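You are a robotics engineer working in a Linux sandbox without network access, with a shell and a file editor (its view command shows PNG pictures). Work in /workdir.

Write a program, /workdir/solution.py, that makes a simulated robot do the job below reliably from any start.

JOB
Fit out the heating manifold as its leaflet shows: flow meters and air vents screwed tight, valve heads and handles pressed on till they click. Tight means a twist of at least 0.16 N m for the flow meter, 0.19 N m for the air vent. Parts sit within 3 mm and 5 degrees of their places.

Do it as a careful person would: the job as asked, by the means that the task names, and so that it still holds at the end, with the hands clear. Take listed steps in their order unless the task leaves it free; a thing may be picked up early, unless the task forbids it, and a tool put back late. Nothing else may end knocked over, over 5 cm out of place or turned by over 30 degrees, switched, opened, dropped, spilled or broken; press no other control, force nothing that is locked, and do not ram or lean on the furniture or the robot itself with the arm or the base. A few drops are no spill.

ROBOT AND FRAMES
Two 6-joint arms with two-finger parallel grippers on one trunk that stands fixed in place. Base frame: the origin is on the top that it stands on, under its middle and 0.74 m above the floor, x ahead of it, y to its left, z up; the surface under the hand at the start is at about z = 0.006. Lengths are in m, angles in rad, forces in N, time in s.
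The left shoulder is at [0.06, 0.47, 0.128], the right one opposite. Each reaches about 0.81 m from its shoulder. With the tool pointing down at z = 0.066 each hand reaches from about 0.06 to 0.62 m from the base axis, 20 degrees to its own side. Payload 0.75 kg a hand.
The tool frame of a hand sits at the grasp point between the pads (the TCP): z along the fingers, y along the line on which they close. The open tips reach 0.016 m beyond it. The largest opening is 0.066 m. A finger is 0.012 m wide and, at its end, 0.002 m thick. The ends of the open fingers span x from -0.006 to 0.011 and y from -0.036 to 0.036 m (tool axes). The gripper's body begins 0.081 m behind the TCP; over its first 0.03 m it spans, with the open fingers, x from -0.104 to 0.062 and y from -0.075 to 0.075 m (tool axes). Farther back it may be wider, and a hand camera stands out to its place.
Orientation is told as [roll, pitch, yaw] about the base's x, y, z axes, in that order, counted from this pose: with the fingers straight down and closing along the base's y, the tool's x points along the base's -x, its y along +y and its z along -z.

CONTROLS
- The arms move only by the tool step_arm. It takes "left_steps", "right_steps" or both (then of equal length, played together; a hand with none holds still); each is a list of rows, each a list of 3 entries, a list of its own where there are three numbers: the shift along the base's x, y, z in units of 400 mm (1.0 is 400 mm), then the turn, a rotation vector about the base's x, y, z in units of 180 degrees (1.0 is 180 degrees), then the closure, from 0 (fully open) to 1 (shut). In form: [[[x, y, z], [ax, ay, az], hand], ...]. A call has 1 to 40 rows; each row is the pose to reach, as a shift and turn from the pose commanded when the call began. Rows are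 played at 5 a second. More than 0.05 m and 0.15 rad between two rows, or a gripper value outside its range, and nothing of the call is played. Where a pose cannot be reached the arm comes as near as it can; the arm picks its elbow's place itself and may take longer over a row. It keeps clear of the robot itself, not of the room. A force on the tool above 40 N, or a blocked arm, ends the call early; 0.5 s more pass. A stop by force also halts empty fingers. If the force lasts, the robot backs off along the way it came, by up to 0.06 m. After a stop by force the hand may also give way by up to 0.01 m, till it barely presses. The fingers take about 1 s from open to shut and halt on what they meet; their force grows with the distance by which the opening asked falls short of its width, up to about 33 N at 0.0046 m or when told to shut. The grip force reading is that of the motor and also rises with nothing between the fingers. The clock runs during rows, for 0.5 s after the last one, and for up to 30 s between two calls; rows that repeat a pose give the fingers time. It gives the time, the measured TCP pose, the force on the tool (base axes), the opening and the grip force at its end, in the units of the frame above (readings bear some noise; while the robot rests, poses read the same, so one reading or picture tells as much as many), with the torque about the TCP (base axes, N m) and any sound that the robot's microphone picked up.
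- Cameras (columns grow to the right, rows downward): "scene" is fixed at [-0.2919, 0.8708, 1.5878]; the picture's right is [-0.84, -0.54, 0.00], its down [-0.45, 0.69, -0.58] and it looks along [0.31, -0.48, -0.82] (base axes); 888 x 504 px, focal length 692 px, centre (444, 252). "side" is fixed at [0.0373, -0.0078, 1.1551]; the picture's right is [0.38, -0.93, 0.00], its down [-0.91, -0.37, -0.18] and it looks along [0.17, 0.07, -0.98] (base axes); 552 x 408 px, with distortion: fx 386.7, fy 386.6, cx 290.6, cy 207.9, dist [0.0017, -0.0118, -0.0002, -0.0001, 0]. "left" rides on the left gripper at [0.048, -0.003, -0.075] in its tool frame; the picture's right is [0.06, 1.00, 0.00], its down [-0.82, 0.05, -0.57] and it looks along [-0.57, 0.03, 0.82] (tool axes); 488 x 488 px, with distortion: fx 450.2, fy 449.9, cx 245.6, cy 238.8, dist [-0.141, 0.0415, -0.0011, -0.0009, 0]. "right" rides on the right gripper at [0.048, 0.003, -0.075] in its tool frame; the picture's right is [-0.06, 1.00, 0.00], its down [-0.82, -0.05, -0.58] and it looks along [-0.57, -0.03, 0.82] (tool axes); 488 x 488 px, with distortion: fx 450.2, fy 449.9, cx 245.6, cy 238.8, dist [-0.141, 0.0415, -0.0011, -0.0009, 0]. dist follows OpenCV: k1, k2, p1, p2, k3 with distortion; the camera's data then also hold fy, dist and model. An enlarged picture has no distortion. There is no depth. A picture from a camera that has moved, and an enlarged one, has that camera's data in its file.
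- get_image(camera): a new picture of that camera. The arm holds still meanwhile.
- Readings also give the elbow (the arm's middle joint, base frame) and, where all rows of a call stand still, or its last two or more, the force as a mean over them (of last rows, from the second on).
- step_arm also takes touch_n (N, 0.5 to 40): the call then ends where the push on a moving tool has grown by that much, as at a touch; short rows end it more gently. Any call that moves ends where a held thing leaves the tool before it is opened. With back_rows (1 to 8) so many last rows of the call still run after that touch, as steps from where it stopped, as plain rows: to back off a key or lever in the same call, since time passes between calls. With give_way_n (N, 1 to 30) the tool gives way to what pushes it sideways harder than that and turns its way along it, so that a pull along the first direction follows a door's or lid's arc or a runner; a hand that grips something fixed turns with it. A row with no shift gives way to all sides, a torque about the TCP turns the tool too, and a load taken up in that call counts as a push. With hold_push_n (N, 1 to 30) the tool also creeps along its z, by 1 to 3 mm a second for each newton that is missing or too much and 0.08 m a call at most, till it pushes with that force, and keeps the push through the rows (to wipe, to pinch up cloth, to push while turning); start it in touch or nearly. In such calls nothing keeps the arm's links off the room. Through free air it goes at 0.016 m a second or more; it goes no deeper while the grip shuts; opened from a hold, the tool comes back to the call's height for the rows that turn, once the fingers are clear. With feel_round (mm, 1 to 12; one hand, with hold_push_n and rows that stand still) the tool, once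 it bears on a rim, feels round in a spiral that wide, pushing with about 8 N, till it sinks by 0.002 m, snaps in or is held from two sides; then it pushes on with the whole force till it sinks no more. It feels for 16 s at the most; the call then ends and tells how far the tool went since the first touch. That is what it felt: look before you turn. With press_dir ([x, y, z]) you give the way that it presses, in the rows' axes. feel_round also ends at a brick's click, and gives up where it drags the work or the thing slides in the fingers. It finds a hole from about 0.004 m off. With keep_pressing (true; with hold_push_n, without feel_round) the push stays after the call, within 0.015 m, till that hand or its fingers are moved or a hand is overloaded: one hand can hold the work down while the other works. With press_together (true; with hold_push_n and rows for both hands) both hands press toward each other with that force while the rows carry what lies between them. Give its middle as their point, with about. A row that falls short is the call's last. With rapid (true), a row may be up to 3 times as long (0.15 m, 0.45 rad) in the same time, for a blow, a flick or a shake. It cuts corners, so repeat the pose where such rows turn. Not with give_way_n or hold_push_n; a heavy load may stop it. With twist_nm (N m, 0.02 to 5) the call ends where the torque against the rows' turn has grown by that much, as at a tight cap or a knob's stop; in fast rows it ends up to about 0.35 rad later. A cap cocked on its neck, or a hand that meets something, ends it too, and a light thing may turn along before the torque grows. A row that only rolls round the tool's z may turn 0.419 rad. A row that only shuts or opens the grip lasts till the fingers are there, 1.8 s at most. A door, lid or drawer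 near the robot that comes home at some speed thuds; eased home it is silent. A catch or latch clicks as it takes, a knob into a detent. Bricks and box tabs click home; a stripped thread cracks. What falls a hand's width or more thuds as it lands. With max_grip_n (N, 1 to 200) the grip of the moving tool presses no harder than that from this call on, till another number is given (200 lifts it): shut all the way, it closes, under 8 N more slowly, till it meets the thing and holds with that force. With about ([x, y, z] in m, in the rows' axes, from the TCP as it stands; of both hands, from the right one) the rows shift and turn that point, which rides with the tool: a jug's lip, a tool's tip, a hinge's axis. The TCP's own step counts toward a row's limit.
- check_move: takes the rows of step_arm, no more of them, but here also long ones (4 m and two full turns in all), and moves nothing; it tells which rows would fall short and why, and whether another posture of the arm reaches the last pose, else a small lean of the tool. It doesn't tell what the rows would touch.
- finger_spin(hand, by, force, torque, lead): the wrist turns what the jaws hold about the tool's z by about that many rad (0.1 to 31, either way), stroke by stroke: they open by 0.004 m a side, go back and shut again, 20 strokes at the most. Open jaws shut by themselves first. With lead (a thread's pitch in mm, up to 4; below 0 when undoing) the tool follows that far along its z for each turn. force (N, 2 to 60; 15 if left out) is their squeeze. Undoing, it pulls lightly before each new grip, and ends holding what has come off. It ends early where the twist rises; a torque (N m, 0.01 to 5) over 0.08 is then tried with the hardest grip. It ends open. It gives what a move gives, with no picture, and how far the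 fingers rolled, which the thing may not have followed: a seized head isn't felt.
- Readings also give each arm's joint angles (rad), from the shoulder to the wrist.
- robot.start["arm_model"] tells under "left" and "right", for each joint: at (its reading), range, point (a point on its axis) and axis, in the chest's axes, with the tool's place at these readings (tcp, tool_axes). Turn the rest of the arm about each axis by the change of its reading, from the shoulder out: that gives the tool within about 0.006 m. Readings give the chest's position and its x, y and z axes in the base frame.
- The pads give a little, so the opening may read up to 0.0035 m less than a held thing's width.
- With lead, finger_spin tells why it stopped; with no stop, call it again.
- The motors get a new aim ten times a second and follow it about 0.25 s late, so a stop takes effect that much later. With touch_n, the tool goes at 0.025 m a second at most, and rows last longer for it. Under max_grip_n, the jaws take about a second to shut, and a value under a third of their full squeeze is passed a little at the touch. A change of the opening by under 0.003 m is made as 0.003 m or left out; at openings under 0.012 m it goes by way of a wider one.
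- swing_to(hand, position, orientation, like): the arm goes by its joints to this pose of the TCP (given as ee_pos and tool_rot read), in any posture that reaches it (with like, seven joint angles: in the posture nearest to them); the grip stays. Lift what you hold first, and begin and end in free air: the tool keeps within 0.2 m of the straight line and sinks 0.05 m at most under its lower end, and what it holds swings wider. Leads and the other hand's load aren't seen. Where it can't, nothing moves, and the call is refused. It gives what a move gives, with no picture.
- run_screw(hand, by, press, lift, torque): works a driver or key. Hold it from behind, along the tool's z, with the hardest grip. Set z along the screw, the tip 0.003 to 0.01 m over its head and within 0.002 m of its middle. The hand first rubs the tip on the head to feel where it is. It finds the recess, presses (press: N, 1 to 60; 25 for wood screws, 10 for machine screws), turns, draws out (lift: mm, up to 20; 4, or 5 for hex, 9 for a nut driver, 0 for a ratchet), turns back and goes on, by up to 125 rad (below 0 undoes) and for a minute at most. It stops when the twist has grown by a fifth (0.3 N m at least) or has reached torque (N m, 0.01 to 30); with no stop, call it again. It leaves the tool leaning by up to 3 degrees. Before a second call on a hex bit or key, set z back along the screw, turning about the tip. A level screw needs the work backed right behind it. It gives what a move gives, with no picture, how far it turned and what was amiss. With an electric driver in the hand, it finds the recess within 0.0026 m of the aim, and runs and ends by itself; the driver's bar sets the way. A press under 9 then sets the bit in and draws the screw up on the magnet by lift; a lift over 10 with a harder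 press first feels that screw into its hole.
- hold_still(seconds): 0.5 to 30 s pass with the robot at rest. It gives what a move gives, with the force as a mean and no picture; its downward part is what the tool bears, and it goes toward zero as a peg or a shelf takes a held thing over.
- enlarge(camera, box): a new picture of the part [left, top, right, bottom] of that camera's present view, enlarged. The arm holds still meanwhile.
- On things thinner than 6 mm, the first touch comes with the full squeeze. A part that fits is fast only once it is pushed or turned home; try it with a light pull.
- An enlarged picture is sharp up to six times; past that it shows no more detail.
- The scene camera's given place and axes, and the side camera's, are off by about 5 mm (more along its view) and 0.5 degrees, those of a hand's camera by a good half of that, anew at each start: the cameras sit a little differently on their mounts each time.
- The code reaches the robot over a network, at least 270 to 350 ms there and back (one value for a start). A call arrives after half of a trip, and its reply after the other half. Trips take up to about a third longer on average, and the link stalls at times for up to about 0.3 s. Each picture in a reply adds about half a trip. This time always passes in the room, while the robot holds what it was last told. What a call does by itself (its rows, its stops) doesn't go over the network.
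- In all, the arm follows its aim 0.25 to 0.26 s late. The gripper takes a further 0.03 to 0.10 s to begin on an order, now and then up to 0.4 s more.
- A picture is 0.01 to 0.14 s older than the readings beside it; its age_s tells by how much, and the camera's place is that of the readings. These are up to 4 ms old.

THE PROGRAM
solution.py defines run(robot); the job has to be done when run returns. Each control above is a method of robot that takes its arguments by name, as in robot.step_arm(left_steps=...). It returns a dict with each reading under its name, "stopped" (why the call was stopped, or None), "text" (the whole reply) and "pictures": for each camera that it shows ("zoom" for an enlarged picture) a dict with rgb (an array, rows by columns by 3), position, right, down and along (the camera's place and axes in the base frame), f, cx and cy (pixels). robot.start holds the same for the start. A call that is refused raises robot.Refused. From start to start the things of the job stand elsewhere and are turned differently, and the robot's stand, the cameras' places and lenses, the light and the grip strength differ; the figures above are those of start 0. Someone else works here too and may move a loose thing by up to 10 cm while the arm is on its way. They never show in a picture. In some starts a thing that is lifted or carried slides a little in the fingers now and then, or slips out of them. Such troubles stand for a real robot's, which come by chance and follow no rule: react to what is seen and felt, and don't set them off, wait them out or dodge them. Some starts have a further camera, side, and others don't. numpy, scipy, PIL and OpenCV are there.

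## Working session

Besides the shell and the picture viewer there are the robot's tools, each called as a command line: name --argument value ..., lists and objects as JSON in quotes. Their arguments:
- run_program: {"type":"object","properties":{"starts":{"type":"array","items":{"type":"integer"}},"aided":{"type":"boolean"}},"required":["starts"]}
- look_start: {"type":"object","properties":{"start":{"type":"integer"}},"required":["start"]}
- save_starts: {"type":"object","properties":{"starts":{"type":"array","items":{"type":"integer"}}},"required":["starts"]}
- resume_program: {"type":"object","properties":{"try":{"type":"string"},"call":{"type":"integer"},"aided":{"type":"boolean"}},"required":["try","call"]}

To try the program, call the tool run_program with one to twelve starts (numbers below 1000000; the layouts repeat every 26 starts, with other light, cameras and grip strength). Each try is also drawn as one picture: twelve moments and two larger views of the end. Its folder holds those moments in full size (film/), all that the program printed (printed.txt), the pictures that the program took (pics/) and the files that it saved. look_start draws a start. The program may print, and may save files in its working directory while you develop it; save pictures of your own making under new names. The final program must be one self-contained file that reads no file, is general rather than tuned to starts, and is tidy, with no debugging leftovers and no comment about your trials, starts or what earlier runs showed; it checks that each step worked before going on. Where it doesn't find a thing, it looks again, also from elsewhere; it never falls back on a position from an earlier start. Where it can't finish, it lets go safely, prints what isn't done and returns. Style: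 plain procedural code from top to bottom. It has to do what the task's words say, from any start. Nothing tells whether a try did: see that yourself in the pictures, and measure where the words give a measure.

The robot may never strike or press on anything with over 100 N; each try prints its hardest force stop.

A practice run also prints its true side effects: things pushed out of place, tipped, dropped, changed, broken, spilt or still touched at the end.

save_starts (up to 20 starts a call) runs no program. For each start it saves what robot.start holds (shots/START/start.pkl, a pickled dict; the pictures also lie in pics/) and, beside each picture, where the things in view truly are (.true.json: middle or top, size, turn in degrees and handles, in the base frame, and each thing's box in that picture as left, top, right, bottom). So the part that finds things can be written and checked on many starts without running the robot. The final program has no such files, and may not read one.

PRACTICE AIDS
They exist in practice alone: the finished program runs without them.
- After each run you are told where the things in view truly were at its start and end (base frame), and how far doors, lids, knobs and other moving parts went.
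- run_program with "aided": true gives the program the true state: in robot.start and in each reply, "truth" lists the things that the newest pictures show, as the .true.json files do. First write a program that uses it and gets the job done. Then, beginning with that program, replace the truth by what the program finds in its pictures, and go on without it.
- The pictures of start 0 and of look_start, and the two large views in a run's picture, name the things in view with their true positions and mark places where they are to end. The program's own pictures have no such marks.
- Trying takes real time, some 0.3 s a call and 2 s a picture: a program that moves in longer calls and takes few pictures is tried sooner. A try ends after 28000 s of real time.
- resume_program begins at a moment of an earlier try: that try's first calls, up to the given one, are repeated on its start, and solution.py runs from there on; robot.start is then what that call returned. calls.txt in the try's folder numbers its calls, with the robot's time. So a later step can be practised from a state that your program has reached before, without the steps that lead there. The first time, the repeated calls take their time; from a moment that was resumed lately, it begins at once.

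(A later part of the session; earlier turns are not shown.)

```bash
cd /workdir && ls . dev runs && cat dev/kin.py dev/mot.py dev/io_.py
```

```text
.:
dev
pics
runs
shots
solution.py
start0
tmp

dev:
__pycache__
ba.py
col.py
fitarm.py
fitcam.py
io_.py
kin.py
mot.py
sheet.py
vis.py

runs:
002_start1
004_start1
005_start1
006_start1
006_start13
006_start15
006_start18
007_start1
007_start13
007_start15
008_start1
009_start1
010_start1
import numpy as np
from scipy.spatial.transform import Rotation as Rot
R0=np.diag([-1.,1,-1])
def rv(v): return Rot.from_rotvec(v).as_matrix()
def lg(R): return Rot.from_matrix(R).as_rotvec()
def T(R,p):
    M=np.eye(4); M[:3,:3]=R; M[:3,3]=p; return M
def inv(M): return T(M[:3,:3].T,-M[:3,:3].T@M[:3,3])
def rpy2R(r): return Rot.from_euler('xyz',r).as_matrix()@R0
def R2rpy(R): return Rot.from_matrix(R@R0.T).as_euler('xyz')
def Rx(a): return rv([a,0,0])
def Ry(a): return rv([0,a,0])
def Rz(a): return rv([0,0,a])
def pose(r,h): return T(rpy2R(r[h+'_tool_rot']),r[h+'_ee_pos'])
def joints(r,h): return np.array(r[h+'_joint angles'])[[0,1,3,4,5,6]]
LIM=np.array([[-3.05433,3.05433],[-1.81514,1.22173],[0.03491,3.10669],[-3.05433,3.05433],[-1.8326,2.19911],[-3.05433,3.05433]])
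SG={'left':-1.,'right':1.}
LU=np.hypot(0.3,0.05955); AU=np.arctan2(0.05955,0.3); LF=0.3; LT=0.1997
def shoulder(h): return np.array([0.06,-0.47*SG[h],0.128])
def fk(q,h,full=False):
    s=SG[h]; A=Rz(s*q[0]); S=shoulder(h)
    E=S+A@Ry(q[1]+AU)@[0,0,LU]
    F=A@Ry(q[1]+q[2]); W=E+F@[0,0,LF]
    G=F@Rz(s*q[3]); H=G@Ry(q[4]); R=H@Rz(s*q[5])
    M=T(R,W+R[:,2]*LT)
    if full: return M,[S,S,E,W,W,W],[np.array([0,0,s]),A[:,1],A[:,1],s*F[:,2],G[:,1],s*R[:,2]]
    return M
def wrap(a): return (a+np.pi)%(2*np.pi)-np.pi
def ik(M,h):
    s=SG[h]; R=M[:3,:3]; W=M[:3,3]-R[:,2]*LT-shoulder(h)
    head=np.arctan2(W[1],W[0]); r=np.hypot(W[0],W[1]); d=np.hypot(r,W[2])
    c=(d*d-LU*LU-LF*LF)/(2*LU*LF)
    if abs(c)>1: return []
    e=np.arccos(c); a=np.arctan2(r,W[2])-np.arctan2(LF*np.sin(e),LU+LF*c)
    q2=a-AU; q3=e+AU
    N=(Rz(head)@Ry(q2+q3)).T@R
    out=[]
    b=np.arccos(np.clip(N[2,2],-1,1)); a4=np.arctan2(N[1,2],N[0,2]); a6=np.arctan2(N[2,1],-N[2,0])
    for q4,q5,q6 in ((a4,b,a6),(a4+np.pi,-b,a6+np.pi)):
        q=np.array([s*head,q2,q3,s*wrap(q4),q5,s*wrap(q6)])
        if np.all(q>=LIM[:,0]) and np.all(q<=LIM[:,1]): out.append(q)
    return out
def proj(p,X):
    d=np.asarray(X)-p['position']; z=d@p['along']; x=d@p['right']/z; y=d@p['down']/z
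    if 'dist' in p:
        k1,k2,p1,p2,k3=p['dist']; r2=x*x+y*y; s=1+k1*r2+k2*r2*r2
        x,y=x*s+2*p1*x*y+p2*(r2+2*x*x), y*s+p1*(r2+2*y*y)+2*p2*x*y
    return np.stack([p['cx']+p['f']*x,p['cy']+p.get('fy',p['f'])*y],-1)
import numpy as np, pickle
from kin import *
np.set_printoptions(precision=4,suppress=True,linewidth=200)
class Dev:
    def __init__(s,robot):
        s.r=robot; s.last=robot.start; s.cmd={h:pose(robot.start,h) for h in SG}; s.grip={h:0. for h in SG}; s.log=[]; s.n=0
    def call(s,name,**k):
        s.n+=1
        r=getattr(s.r,name)(**k)
        if 'left_ee_pos' in r: s.last=r
        e={a:b for a,b in r.items() if a!='pictures'}
        e['pictures']={c:{a:b for a,b in p.items() if a!='rgb'} for c,p in r.get('pictures',{}).items()}
        s.log.append(dict(n=s.n,name=name,args=k,reply=e,state={a:b for a,b in s.last.items() if a not in('pictures','text','truth')},cmd=dict(s.cmd)))
        return r
    def save(s): pickle.dump(s.log,open('log.pkl','wb'))
    def path(s,h,M,v=0.04,w=0.14,joint=False):
        A=s.cmd[h]
        if joint:
            qn=joints(s.last,h)
            qa=min(ik(A,h) or [qn],key=lambda q:np.abs(q-qn).sum()); qb=min(ik(M,h),key=lambda q:np.abs(q-qa).sum())
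            n=1
            while True:
                P=[A]+[fk(qa+(qb-qa)*(i+1)/n,h) for i in range(n)]
                if all(np.linalg.norm(b[:3,3]-a[:3,3])<=v and np.linalg.norm(lg(b[:3,:3]@a[:3,:3].T))<=w for a,b in zip(P,P[1:])): return P[1:]
                n+=1
        r=lg(M[:3,:3]@A[:3,:3].T); d=M[:3,3]-A[:3,3]
        n=int(max(np.ceil(np.linalg.norm(d)/v),np.ceil(np.linalg.norm(r)/w),1))
        return [T(rv(r*(i+1)/n)@A[:3,:3],A[:3,3]+d*(i+1)/n) for i in range(n)]
    def play(s,h,P,grip=None,**k):
        if grip is not None: s.grip[h]=grip
        for i in range(0,len(P),40):
            A=s.cmd[h]; Q=P[i:i+40]
            rows=[[((M[:3,3]-A[:3,3])/0.4).tolist(),(lg(M[:3,:3]@A[:3,:3].T)/np.pi).tolist(),float(s.grip[h])] for M in Q]
            s.cmd[h]=Q[-1]
            r=s.call('step_arm',**{h+'_steps':rows},**k)
            if r['stopped']:
                print('  STOPPED',r['stopped']); s.cmd[h]=pose(r,h); break
        return r
    def mv(s,h,M,grip=None,v=0.04,w=0.14,joint=False,rest=0,**k):
        return s.play(h,s.path(h,M,v,w,joint)+[M]*rest,grip,**k)
    def g(s,h,grip,**k): return s.play(h,[s.cmd[h]],grip,**k)
    def swing(s,h,M,**k):
        s.cmd[h]=M
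        return s.call('swing_to',hand=h,position=M[:3,3].tolist(),orientation=R2rpy(M[:3,:3]).tolist(),**k)
    def pic(s,c,box=None):
        if box is None: return s.call('get_image',camera=c)['pictures'][c]
        return s.call('enlarge',camera=c,box=[int(b) for b in box])['pictures']['zoom']
    def show(s,h,tag=''):
        r=s.last; M=pose(r,h); C=s.cmd[h]
        extra={k:v for k,v in r.items() if k not in s.r.start and 'joints allow' not in k and k not in('truth','pictures')}
        print(f"[{s.n}] {tag} t={r['t']} p={M[:3,3]} dp={np.round((M[:3,3]-C[:3,3])*1000,1)} dr={np.round(np.degrees(lg(M[:3,:3]@C[:3,:3].T)),1)} F={r[h+'_wrist_force']} Tq={r[h+'_ft_torque']} w={r[h+'_grip_width']} ff={r[h+'_finger_force']}",extra if extra else '')
def down(p,yaw=0,pitch=0,roll=0): return T(Rz(yaw)@Ry(pitch)@Rx(roll)@R0,p)
def zoom_on(D,c,X,rad,p=None):
    p=p or D.r.start['pictures'][c]; H,W=p['rgb'].shape[:2]
    u=proj(p,np.array(X,float)); z=(np.array(X)-p['position'])@p['along']; r=rad*p['f']/z
    a=min(r*W/H,W/2); r=min(r,H/2); u=np.clip(u,[a,r],[W-a,H-r])
    return D.pic(c,[u[0]-a,u[1]-r,u[0]+a,u[1]+r])
import json,glob,cv2,numpy as np,pickle,os
from kin import *
np.set_printoptions(precision=4,suppress=True,linewidth=200)
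def loadpic(f):
    p=json.load(open(f[:-4]+'.json'))
    for k in ('position','right','down','along','dist'):
        if k in p: p[k]=np.array(p[k],float)
    p['rgb']=cv2.imread(f)[...,::-1].copy(); p['file']=f
    return p
def runpics(run):
    "pictures of a dev run in call order, each with the state at that time"
    L=pickle.load(open(run+'/log.pkl','rb')); fs=sorted(f for f in glob.glob(run+'/pics/*.png') if not os.path.basename(f).startswith('000_'))
    es=[e for e in L if e['reply']['pictures']]
    assert len(es)==len(fs),(len(es),len(fs))
    out=[]
    for e,f in zip(es,fs):
        p=loadpic(f); p['state']=e['state']; p['cam']=e['args']['camera']; p['n']=e['n']; p['cmd']=e['cmd']; out.append(p)
    return out
def camT(p): return T(np.array([p['right'],p['down'],p['along']]).T,p['position'])
def ortho(p,M,ur,vr,res):
    "resample picture on the plane spanned by M's first two axes; u to the right, v down"
    us=np.arange(ur[0],ur[1],res*np.sign(ur[1]-ur[0])); vs=np.arange(vr[0],vr[1],res*np.sign(vr[1]-vr[0]))
    U,V=np.meshgrid(us,vs); X=M[:3,3]+U[...,None]*M[:3,0]+V[...,None]*M[:3,1]
    uv=proj(p,X).astype('f4')
    return cv2.remap(p['rgb'],uv[...,0],uv[...,1],cv2.INTER_CUBIC)[...,::-1].copy(),us,vs
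def grid(im,us,vs,step,col=(0,255,255)):
    ov=im.copy()
    for arr,ax in ((us,0),(vs,1)):
        for k in range(int(np.ceil(arr.min()/step)),int(np.floor(arr.max()/step))+1):
            i=int(np.abs(arr-k*step).argmin())
            cv2.line(ov,(i,0) if ax==0 else (0,i),(i,im.shape[0]) if ax==0 else (im.shape[1],i),col,1)
            cv2.putText(im,f'{k*step*1000:.0f}',(i+1,10) if ax==0 else (0,i-1),0,0.35,col,1); cv2.putText(ov,f'{k*step*1000:.0f}',(i+1,10) if ax==0 else (0,i-1),0,0.35,col,1)
    return cv2.addWeighted(im,0.75,ov,0.25,0)
```

```bash
cd /workdir && cat dev/vis.py dev/col.py dev/fitarm.py; cat solution.py
```

```text
import numpy as np, cv2
from kin import *
def box(x,y,z,edges=True):
    lo=np.array([x[0],y[0],z[0]]); hi=np.array([x[1],y[1],z[1]])
    return dict(kind='box',T=T(np.eye(3),(lo+hi)/2),half=np.abs(hi-lo)/2,edges=edges)
def cyl(a,b,r,edges=True):
    a=np.array(a,float); b=np.array(b,float); z=b-a; L=np.linalg.norm(z); z/=L
    x=np.cross([0,1,0] if abs(z[1])<0.9 else [1,0,0],z); x/=np.linalg.norm(x)
    return dict(kind='cyl',T=T(np.array([x,np.cross(z,x),z]).T,(a+b)/2),half=np.array([r,r,L/2]),edges=edges)
def ring(c,r): return dict(kind='ring',T=T(np.eye(3),c),half=np.array([r,r,0]),edges=True)
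def hidden(solids,eye,X,eps=0.0006):
    out=np.zeros(len(X),bool); L=np.linalg.norm(eye-X,axis=1); D=(eye-X)/L[:,None]
    for s in solids:
        if s['kind']=='ring' or s['half'].min()<eps: continue
        R,c=s['T'][:3,:3],s['T'][:3,3]; o=(X-c)@R; d=D@R; h=s['half']-eps
        d=np.where(np.abs(d)<1e-9,1e-9,d)
        a=(-h-o)/d; b=(h-o)/d
        t0=np.minimum(a,b).max(1); t1=np.maximum(a,b).min(1)
        if s['kind']=='cyl':
            A=d[:,0]**2+d[:,1]**2; B=o[:,0]*d[:,0]+o[:,1]*d[:,1]; q=B*B-A*(o[:,0]**2+o[:,1]**2-h[0]**2)
            w=np.sqrt(np.maximum(q,0)); t0=np.maximum(t0,(-B-w)/A); t1=np.where(q>0,np.minimum(t1,(-B+w)/A),-1)
        out|=(t1>np.maximum(t0,0))&(t0<L)
    return out
def outline(s,eye,step,n=None):
    "points and tangents of a solid's edges"
    R,c=s['T'][:3,:3],s['T'][:3,3]; h=s['half']; e=(eye-c)@R; P=[]; Tn=[]; n=n if n is not None else h
    def line(a,b,L):
        k=max(int(round(L/step)),1); t=(np.arange(k)+.5)/k
        P.append(a+t[:,None]*(b-a)); Tn.append(np.tile((b-a)/np.linalg.norm(b-a),(k,1)))
    if s['kind']=='box':
        for i in range(3):
            if n[i]<1e-4: continue
            j,k=(i+1)%3,(i+2)%3
            for sj in ((-1,1) if n[j]>1e-4 else (1,)):
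                for sk in ((-1,1) if n[k]>1e-4 else (1,)):
                    a=np.zeros(3); a[j]=sj*h[j]; a[k]=sk*h[k]; b=a.copy(); a[i]=-h[i]; b[i]=h[i]; line(a,b,2*n[i])
    else:
        k=max(int(2*np.pi*n[0]/step*1.5),10); a=np.arange(k)*2*np.pi/k; u=np.stack([np.cos(a),np.sin(a),0*a],1)
        for z in ((-h[2],h[2]) if s['kind']=='cyl' else (0,)):
            P.append(u*h[0]+[0,0,z]); Tn.append(np.stack([-u[:,1],u[:,0],0*a],1))
        if s['kind']=='cyl':
            b=np.arctan2(e[1],e[0]); w=np.arccos(min(h[0]/np.hypot(e[0],e[1]),1))
            for t in (b-w,b+w):
                u=h[0]*np.array([np.cos(t),np.sin(t),0]); line(u-[0,0,h[2]],u+[0,0,h[2]],2*n[2])
    return np.vstack(P)@R.T+c,np.vstack(Tn)@R.T
def edges(solids,eye,step,ref=None):
    o=[outline(s,eye,step,None if ref is None else ref[i]['half']) for i,s in enumerate(solids) if s['edges']]
    return np.vstack([a for a,b in o]),np.vstack([b for a,b in o])
def project(p,C,X):
    d=(X-C[:3,3])@C[:3,:3]; z=np.maximum(d[...,2],1e-3); x=d[...,0]/z; y=d[...,1]/z
    if 'dist' in p:
        k1,k2,p1,p2,k3=p['dist']; r2=np.minimum(x*x+y*y,1.2); s=1+k1*r2+k2*r2*r2+k3*r2**3
        x,y=x*s+2*p1*x*y+p2*(r2+2*x*x), y*s+p1*(r2+2*y*y)+2*p2*x*y
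    return np.stack([p['cx']+p['f']*x,p['cy']+p.get('fy',p['f'])*y],-1)-0.5
def prep(p,sig=0.8):
    if 'img' not in p: p['img']=cv2.GaussianBlur(np.sqrt(p['rgb'].astype('f4')/255+0.02),(0,0),sig)
    return p['img']
def profile(p,uv,nrm,reach):
    "edge strength along the normals"
    t=np.arange(-reach-1,reach+1.01,0.5); tan=nrm[:,::-1]*[1,-1]; acc=0
    for a in (-1.5,0,1.5):
        q=(uv[:,None]+a*tan[:,None]+t[None,:,None]*nrm[:,None]).astype('f4')
        acc=acc+cv2.remap(prep(p),q[...,0],q[...,1],cv2.INTER_LINEAR,borderMode=cv2.BORDER_REPLICATE)/3
    return t[1:-1],np.linalg.norm(acc[:,2:]-acc[:,:-2],axis=2)
def match(p,uv,nrm,reach,low=0.02):
    t,g=profile(p,uv,nrm,reach)
    pk=(g[:,1:-1]>=g[:,2:])&(g[:,1:-1]>g[:,:-2])
    sc=np.where(pk,np.sqrt(g[:,1:-1])*np.exp(-0.5*(t[1:-1]/reach*1.3)**2),0)
    i=sc.argmax(1)+1; k=np.arange(len(uv)); a,b,c=g[k,i-1],g[k,i],g[k,i+1]
    off=t[i]+0.25*(a-c)/np.minimum(a-2*b+c,-1e-6)
    return off,(b>low)&(sc.max(1)>0)
def seen(p,C,solids,step,extra=(),ref=None):
    X,Tn=edges(solids,C[:3,3],step,ref); uv=project(p,C,X); H,W=p['rgb'].shape[:2]
    ok=(uv>3).all(1)&(uv<[W-4,H-4]).all(1)&((X-C[:3,3])@C[:3,2]>0.02)&(X[:,2]>0.0005)
    if 'free' in p: ok[ok]=p['free'][uv[ok,1].astype(int),uv[ok,0].astype(int)]
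    ok[ok]=~hidden(list(solids)+list(extra),C[:3,3],X[ok])
    tn=project(p,C,X+Tn*1e-4)-uv; tn/=np.linalg.norm(tn,axis=1,keepdims=True)+1e-12
    return X,uv,tn[:,::-1]*[-1,1],ok
def nudge(C,d,pivot):
    R=rv(d[3:]); return T(R@C[:3,:3],pivot+R@(C[:3,3]-pivot)+d[:3])
def track(p,C0,solids,sig,pivot,reaches=(12,8,5,3,2,2),step=0.004,extra=lambda C:(),d=None):
    d=np.zeros(6) if d is None else d
    for reach in reaches:
        C=nudge(C0,d,pivot); X,uv,nrm,ok=seen(p,C,solids,step,extra(C)); X,uv,nrm=X[ok],uv[ok],nrm[ok]
        if len(X)<10: return C,0,0,np.diag(1/sig**2)
        off,good=match(p,uv,nrm,reach); goal=(uv*nrm).sum(1)+off
        f=lambda d:(project(p,nudge(C0,d,pivot),X)*nrm).sum(1)-goal
        r=f(d); J=np.stack([(f(d+1e-5*e)-r)/1e-5 for e in np.eye(6)],1); s=max(reach/4,0.5); x=np.zeros(6)
        for _ in range(8):
            w=good/(1+((r+J@x)/s)**2)**2/(3*s)**2
            Hs=J.T@(J*w[:,None])+np.diag(1/sig**2); x=-np.linalg.solve(Hs,J.T@(w*r)+d/sig**2)
        d=d+x
    r=f(d)
    return nudge(C0,d,pivot),float(np.mean(good&(np.abs(r)<1))),len(X),Hs
def draw(p,C,solids,step=0.001,extra=(),k=1,im=None,col=(0,255,0)):
    im=cv2.resize(p['rgb'][...,::-1],None,fx=k,fy=k,interpolation=cv2.INTER_CUBIC) if im is None else im
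    X,uv,n,ok=seen(p,C,solids,step,extra)
    for u in uv[ok]: im[int(round((u[1]+.5)*k-.5)),int(round((u[0]+.5)*k-.5))]=col
    return im
PAR=dict(bx0=-0.075,bx1=0.075,by0=-0.165,by1=0.175,bz=0.012,xf=0.045,xr=-0.045,w=0.0169,hb=0.033,zf=0.108,zr=0.074,y0=-0.155,y1=0.1075,pitch=0.05,yv=-0.135,rf=0.0095,rv=0.008,
 rs=0.014,zs=0.0163,zs0=0.0055,zp=0.0205,rp=0.0018,ys=0.136,sx=0.0035,sy=0.006,sz=0.0153,rr=0.0097,zg0=0.001,zg1=0.004,rc=0.0124,yc0=0.181,yc1=0.188,
 ly0=0.044,ly1=0.0985,lz0=0.0087,lz1=0.025,py0=0.094,py1=0.106,py2=-0.111,py3=-0.099,pw=0.0168,
 kx0=-0.108,kx1=0.07,ky0=-0.323,ky1=-0.207,kz=0.028,hx0=-0.08,hx1=-0.02,hx2=0.042,hy0=-0.235,hy1=-0.295,hr=0.0097,hv=0.0067)
def model(P):
    g=type('P',(),P); S=[box((g.bx0,g.bx1),(g.by0,g.by1),(0,g.bz))]
    for x,z in ((g.xf,g.zf),(g.xr,g.zr)):
        S+=[box((x-g.w,x+g.w),(g.y0,g.y1),(z-g.hb,z)),ring((x,g.yv,z),g.rv),
            box((x-g.w,x-g.w),(g.ly0,g.ly1),(z-g.lz1,z-g.lz0)),
            box((x-g.pw,x+g.pw),(g.py0,g.py1),(g.bz,z-g.hb)),box((x-g.pw,x+g.pw),(g.py2,g.py3),(g.bz,z-g.hb)),
            box((x-g.sx,x+g.sx),(g.ys-g.sy,g.ys+g.sy),(z+g.zg1,z+g.sz)),cyl((x,g.ys,z+g.zg0),(x,g.ys,z+g.zg1),g.rr),
            cyl((x,g.y1,z-g.hb/2),(x,0.165,z-g.hb/2),0.017,False),cyl((x,0.165,z-g.hb/2),(x,g.yc0,z-g.hb/2),0.011,False),cyl((x,g.yc0,z-g.hb/2),(x,g.yc1,z-g.hb/2),g.rc)]
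        for i in range(4): S.append(cyl((x,(1.5-i)*g.pitch,z-g.hb-0.018),(x,(1.5-i)*g.pitch,z-g.hb),0.01,False))
    for i in range(4):
        y=(1.5-i)*g.pitch
        S+=[ring((g.xf,y,g.zf),g.rf),cyl((g.xr,y,g.zr+g.zs0),(g.xr,y,g.zr+g.zs),g.rs),cyl((g.xr,y,g.zr),(g.xr,y,g.zr+g.zs0),0.016,False),cyl((g.xr,y,g.zr+g.zs),(g.xr,y,g.zr+g.zp),g.rp)]
    S.append(box((g.kx0,g.kx1),(g.ky0,g.ky1),(0,g.kz)))
    for y in (g.hy0,g.hy1):
        S+=[ring((g.hx0,y,g.kz),g.hr),ring((g.hx1,y,g.kz),g.hr),ring((g.hx2,y,g.kz),g.hv)]
    return S

def oriented(p,k):
    "edge response in 8 directions, at 1/k scale"
    im=cv2.resize(prep(p),None,fx=1/k,fy=1/k,interpolation=cv2.INTER_AREA)
    gx=cv2.Sobel(im,cv2.CV_32F,1,0)/8; gy=cv2.Sobel(im,cv2.CV_32F,0,1)/8
    a=(gx*gx).sum(2); b=(gx*gy).sum(2); c=(gy*gy).sum(2); m=np.sqrt(a+c); th=0.5*np.arctan2(2*b,a-c)
    m=m/(m+0.02)
    out=[]
    for i in range(8):
        r=cv2.dilate((m*np.cos(th-i*np.pi/8)**16).astype('f4'),np.ones((3,3)))
        out.append(cv2.GaussianBlur(r,(0,0),0.8)-cv2.blur(r,(15,15)))
    return np.array(out)
def coarse(p,C0,solids,span,rolls,extra=(),k=2,step=0.005,mask=None):
    "best turn of the camera by shifting the outline over the picture"
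    R=oriented(p,k); n=int(span*p['f']/k)
    if mask is not None: R*=cv2.resize(mask.astype('f4'),R.shape[:0:-1],interpolation=cv2.INTER_AREA)>0.99
    R=np.pad(R,((0,0),(n+2,n+2),(n+2,n+2))); best=[]
    for roll in rolls:
        C=C0@T(Rz(roll),[0,0,0]); X,uv,nrm,ok=seen(p,C,solids,step,extra); uv=np.round((uv[ok]+.5)/k-.5).astype(int)+2
        b=np.round(np.arctan2(nrm[ok,1],nrm[ok,0])/np.pi*8).astype(int)%8; w=1/np.sqrt(np.bincount(b,minlength=8)+10)
        acc=np.zeros((2*n+1,2*n+1),'f4')
        for (u,v),i in zip(uv,b): acc+=w[i]*R[i,v:v+2*n+1,u:u+2*n+1]
        v,u=np.unravel_index(acc.argmax(),acc.shape); mid=(uv.mean(0)-2)*k if len(uv) else np.zeros(2)
        r0=np.array([(mid[0]-p['cx'])/p['f'],(mid[1]-p['cy'])/p['f'],1]); r1=r0+np.array([u-n,v-n,0])*k/p['f']
        best.append((acc.max(),C@T(rv(np.cross(r1/np.linalg.norm(r1),r0/np.linalg.norm(r0))),[0,0,0])))
    return max(best,key=lambda b:b[0])[1]

FING=[(0.016,-0.005,0.010,0,0.002),(-0.047,-0.030,0.035,0.005,0.026),(-0.06,-0.03,0.03,0.006,0.027),(-0.01,-0.016,0.019,0.002,0.014)]
def finger_mask(p,K,w,grow=14):
    m=np.zeros(p['rgb'].shape[:2],'u1')
    for s in (-1,1):
        V=np.array([[x,s*(w/2+y),z] for z,x0,x1,y0,y1 in FING for x in (x0,x1) for y in (y0,y1)])
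        V=(V[:,None]*np.linspace(0,1,12)[:,None,None,None]+V[None]*np.linspace(1,0,12)[:,None,None,None]).reshape(-1,3)
        d=(V-K[:3,3])@K[:3,:3]; V=V[(d[:,2]>0.015)&(np.hypot(d[:,0],d[:,1])<1.0*d[:,2])]
        cv2.fillConvexPoly(m,cv2.convexHull(project(p,K,V).round().astype('i4')),1)
    return cv2.dilate(m,cv2.getStructuringElement(cv2.MORPH_ELLIPSE,(2*grow+1,2*grow+1)))==0
import numpy as np
from kin import *
def rots(ax,a):
    a=np.asarray(a); c,s=np.cos(a),np.sin(a); R=np.zeros(a.shape+(3,3)); i,j=(ax+1)%3,(ax+2)%3
    R[...,ax,ax]=1; R[...,i,i]=c; R[...,j,j]=c; R[...,i,j]=-s; R[...,j,i]=s; return R
def fkn(Q,h):
    s=SG[h]; A=rots(2,s*Q[:,0]); E=shoulder(h)+(A@rots(1,Q[:,1]+AU))[:,:,2]*LU
    F=A@rots(1,Q[:,1]+Q[:,2]); W=E+F[:,:,2]*LF; R=F@rots(2,s*Q[:,3])@rots(1,Q[:,4])@rots(2,s*Q[:,5])
    return E,W,R,W+R[:,:,2]*LT
def hand_pts(w):
    P=[]
    for z,x0,x1,t in ((0.016,-0.005,0.010,0.002),(0.005,-0.010,0.014,0.007),(-0.01,-0.016,0.019,0.014),(-0.03,-0.024,0.027,0.022),(-0.047,-0.030,0.035,0.026),(-0.06,-0.03,0.03,0.027)):
        P+=[[x,s*(w/2+y),z] for x in np.linspace(x0,x1,3) for y in (0,t) for s in (-1,1)]
    P+=[[x,y,z] for x in (-0.022,0.033) for y in np.linspace(-0.076,0.076,7) for z in (-0.078,-0.10)]
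    P+=[[x,y,z] for x,z in ((0.053,-0.072),(0.063,-0.083)) for y in (-0.012,0.012)]
    P+=[[x,y,z] for x,z in ((-0.104,-0.10),(-0.113,-0.123),(-0.069,-0.141),(-0.06,-0.118),(-0.037,-0.09)) for y in (-0.025,0,0.025)]
    return np.array(P)
def lowest(Q,h,w=0.066):
    E,W,R,P=fkn(Q,h); X=P[:,None]+hand_pts(w)@R.transpose(0,2,1)
    return X
import sys; sys.path.insert(0,'/workdir/dev')
from io_ import *
from scipy.optimize import least_squares
out=pickle.load(open('tmp/cam.pkl','rb'))
def grav(q,h):
    M,pts,ax=fk(q,h,True); S,E,W=pts[0],pts[2],pts[3]
    ms=[(0.8,(S+E)/2,1),(0.32,E+(W-E)*0.35,2),(0.41,E+(W-E)*0.85,3),(0.115,W+M[:3,2]*0.045,4),(0.25,W+M[:3,2]*0.09,5),(0.5,W+M[:3,2]*0.11+M[:3,0]*-0.015,5)]
    return np.array([sum(np.cross(c-pts[j],[0,0,-9.81*m])@ax[j] for m,c,k in ms if k>=j) for j in range(6)])
def Kof(L): 
    Ks=[inv(o['M'])@o['Cr'] for o in L]; return T(Rot.from_matrix([k[:3,:3] for k in Ks]).mean().as_matrix(),np.mean([k[:3,3] for k in Ks],0))
if __name__=='__main__':
  for s in out:
    for h in SG:
        L=[o for o in out[s] if o['h']==h and o['qual']>0.6]; K=Kof(L)
        for o in L:
            M=o['Cr']@inv(K); o['qq']=min(ik(M,h),key=lambda q:np.abs(q-o['q']).sum()); o['g']=grav(o['qq'],h)
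        for mode in (0,1,2):
            def res(x):
                r=[]
                for o in L:
                    q=o['qq']+x[:6]+(x[15:21]*o['g'] if mode>0 else 0)+(x[21:27]*np.tanh(o['g']/0.05) if mode>1 else 0)
                    M=fk(q,h)@T(rv(x[9:12]),x[6:9]); M[:3,3]+=x[12:15]
                    Mt=o['C']@inv(K)
                    r.append(np.r_[(Mt[:3,3]-M[:3,3])/0.0005,lg(Mt[:3,:3]@M[:3,:3].T)/0.004])
                return np.r_[np.concatenate(r),x[:6]/0.05,x[6:9]/0.003,x[9:12]/0.005,x[12:15]/0.003,x[15:]/0.03]
            f=least_squares(res,np.zeros(27),loss='soft_l1'); r=f.fun[:6*len(L)].reshape(-1,6); x=f.x
            print(s,h,mode,'rms mm',np.round(r[:,:3].std(0)*0.5,2),'deg',np.round(np.degrees(r[:,3:].std(0)*0.004),2))
            if mode>0: print('    off',np.round(np.degrees(x[:6]),2),'cam',np.round(x[6:9]*1000,1),np.round(np.degrees(x[9:12]),2),'w',np.round(x[12:15]*1000,1),'comp',np.round(np.degrees(x[15:21]),2),'bl',np.round(np.degrees(x[21:]),2))
  print(np.array([o['g'] for o in L])[::4])
import sys; sys.path.insert(0,'/workdir/dev')
from mot import *
def run(robot):
    D=Dev(robot); h='right'
    D.swing('left',down([0.25,0.6,0.30])); M=down([0.36,-0.05,0.2]); D.swing(h,M)
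    q0=ik(M,h)[0]; out=[]
    for j in range(6):
        st=(0.002,0.004,0.003,0.002,0.002,0.003)[j]
        for k in list(range(0,8))+list(range(8,-8,-1))+list(range(-8,1)):
            q=q0.copy(); q[j]+=k*st; r=D.play(h,[fk(q,h)]); a=pose(r,h); b=joints(r,h)
            out.append((j,q-q0,ik(a,h)[0]-q0,b-q0))
    for i in range(4):
        r=D.call('hold_still',seconds=0.5); p=D.pic(h); print(pose(r,h)[:3,3],r[h+'_tool_rot'],joints(r,h),p['position'],p['right'])
    pickle.dump(out,open('steps.pkl','wb'))
```

View /workdir/start0/pics/000_scene.png

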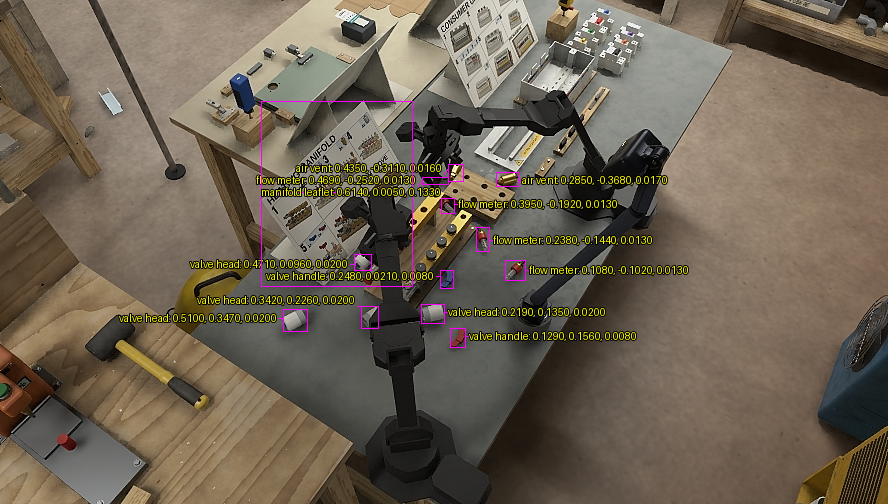

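View /workdir/tmp/ortho_0.png

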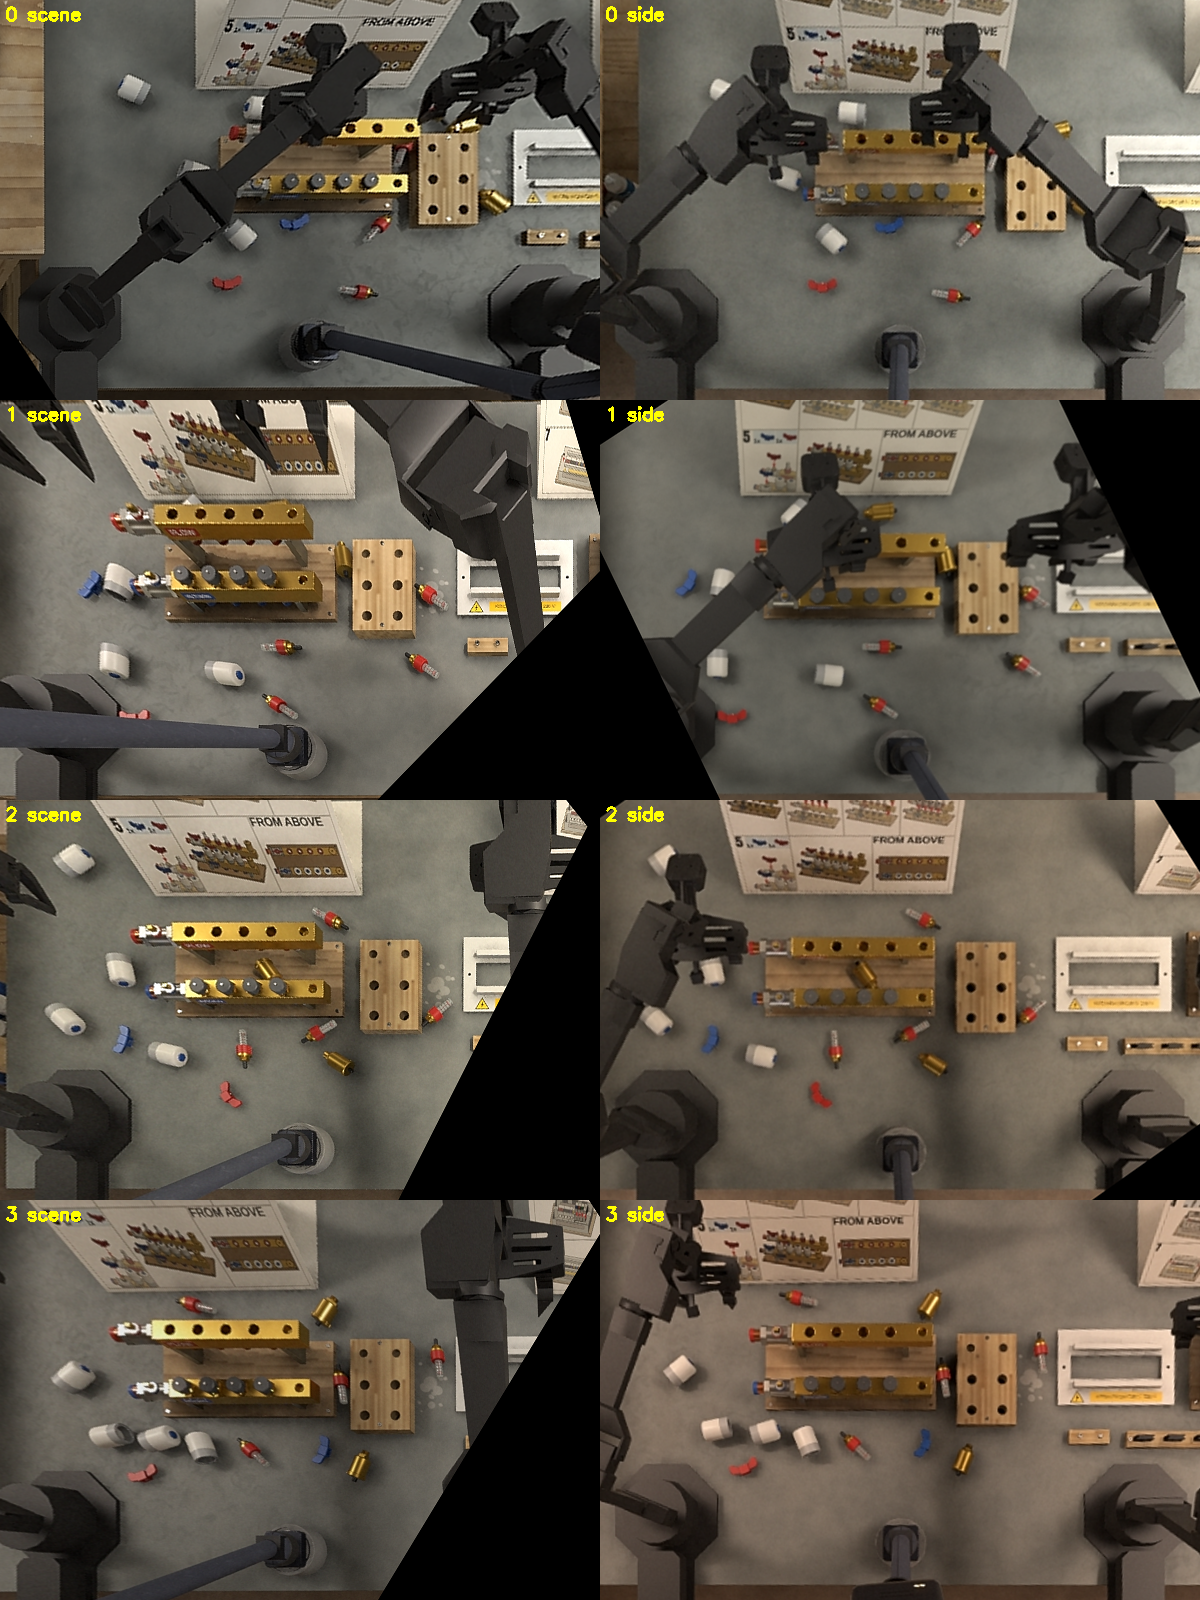

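```bash
cd /workdir && ls tmp | head -80; python3 -c "
import json
t=json.load(open('shots/1/pics/000_side.true.json'))
print(type(t)); 
for x in (t if isinstance(t,list) else t['things']): print(x)
" | cut -c1-260
```

```text
a.png
b.png
ba.pkl
c.png
cam.pkl
mont.py
ortho_0.png
ortho_12.png
ortho_16.png
ortho_20.png
ortho_24.png
ortho_4.png
ortho_8.png
t.py
<class 'dict'>
{'name': 'flow meter', 'centre': [0.177, -0.243, 0.013], 'size': [0.026, 0.026, 0.078], 'yaw': -125.0, 'tilt': 90, 'foot_top_z': [0.0, 0.026], 'box': [340, 99, 370, 118]}
{'name': 'flow meter', 'centre': [0.212, 0.035, 0.013], 'size': [0.026, 0.026, 0.078], 'yaw': 89.0, 'tilt': 90, 'foot_top_z': [0.0, 0.026], 'box': [280, 191, 299, 223]}
{'name': 'flow meter', 'centre': [0.096, 0.04, 0.013], 'size': [0.026, 0.026, 0.078], 'yaw': -123.0, 'tilt': 90, 'foot_top_z': [0.0, 0.026], 'box': [321, 220, 353, 241]}
{'name': 'flow meter', 'centre': [0.314, -0.262, 0.013], 'size': [0.026, 0.026, 0.078], 'yaw': -125.0, 'tilt': 90, 'foot_top_z': [0.0, 0.026], 'box': [291, 70, 320, 87]}
{'name': 'air vent', 'centre': [0.384, -0.089, 0.016], 'size': [0.034, 0.034, 0.066], 'yaw': -72.0, 'tilt': 88, 'foot_top_z': [-0.005, 0.037], 'box': [233, 120, 260, 138]}
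{'name': 'air vent', 'centre': [0.479, 0.039, 0.017], 'size': [0.034, 0.034, 0.066], 'yaw': 170.0, 'tilt': 88, 'foot_top_z': [-0.003, 0.036], 'box': [175, 146, 194, 174]}
{'name': 'valve head', 'centre': [0.156, 0.14, 0.02], 'size': [0.04, 0.04, 0.055], 'yaw': 83.0, 'tilt': 90, 'foot_top_z': [0.0, 0.04], 'box': [278, 246, 305, 275]}
{'name': 'valve head', 'centre': [0.47, 0.206, 0.02], 'size': [0.04, 0.04, 0.055], 'yaw': -44.0, 'tilt': 90, 'foot_top_z': [0.0, 0.04], 'box': [139, 212, 153, 239]}
{'name': 'valve head', 'centre': [0.179, 0.361, 0.02], 'size': [0.04, 0.04, 0.055], 'yaw': -1.0, 'tilt': 90, 'foot_top_z': [0.0, 0.04], 'box': [223, 337, 251, 365]}
{'name': 'valve head', 'centre': [0.338, 0.351, 0.02], 'size': [0.04, 0.04, 0.055], 'yaw': 167.0, 'tilt': 90, 'foot_top_z': [0.0, 0.04], 'box': [158, 298, 180, 328]}
{'name': 'valve handle', 'centre': [0.075, 0.333, 0.008], 'size': [0.056, 0.016, 0.026], 'yaw': 93.0, 'tilt': 90, 'foot_top_z': [0.0, 0.016], 'box': [278, 345, 295, 373]}
{'name': 'valve handle', 'centre': [0.34, 0.421, 0.008], 'size': [0.056, 0.016, 0.026], 'yaw': 146.0, 'tilt': 90, 'foot_top_z': [0.0, 0.016], 'box': [146, 331, 164, 358]}
{'name': 'cover screw', 'centre': [0.215, -0.355, 0.016], 'size': [0.009, 0.009, 0.018], 'yaw': -90.0, 'tilt': 0, 'foot_top_z': [0.007, 0.025]}
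{'name': 'manifold leaflet', 'centre': [0.614, 0.105, 0.133], 'size': [0.42, 0.193, 0.265], 'yaw': -90.0, 'tilt': 0, 'foot_top_z': [0.0, 0.265], 'box': [-3, 9, 199, 262]}
{'name': 'cover screw', 'centre': [0.215, -0.395, 0.016], 'size': [0.009, 0.009, 0.018], 'yaw': -90.0, 'tilt': 0, 'foot_top_z': [0.007, 0.025]}
{'name': 'consumer unit cover', 'centre': [0.355, -0.43, 0.013], 'size': [0.232, 0.15, 0.025], 'yaw': -90.0, 'tilt': 0, 'foot_top_z': [0.0, 0.025], 'box': [271, -10, 365, 68]}
```

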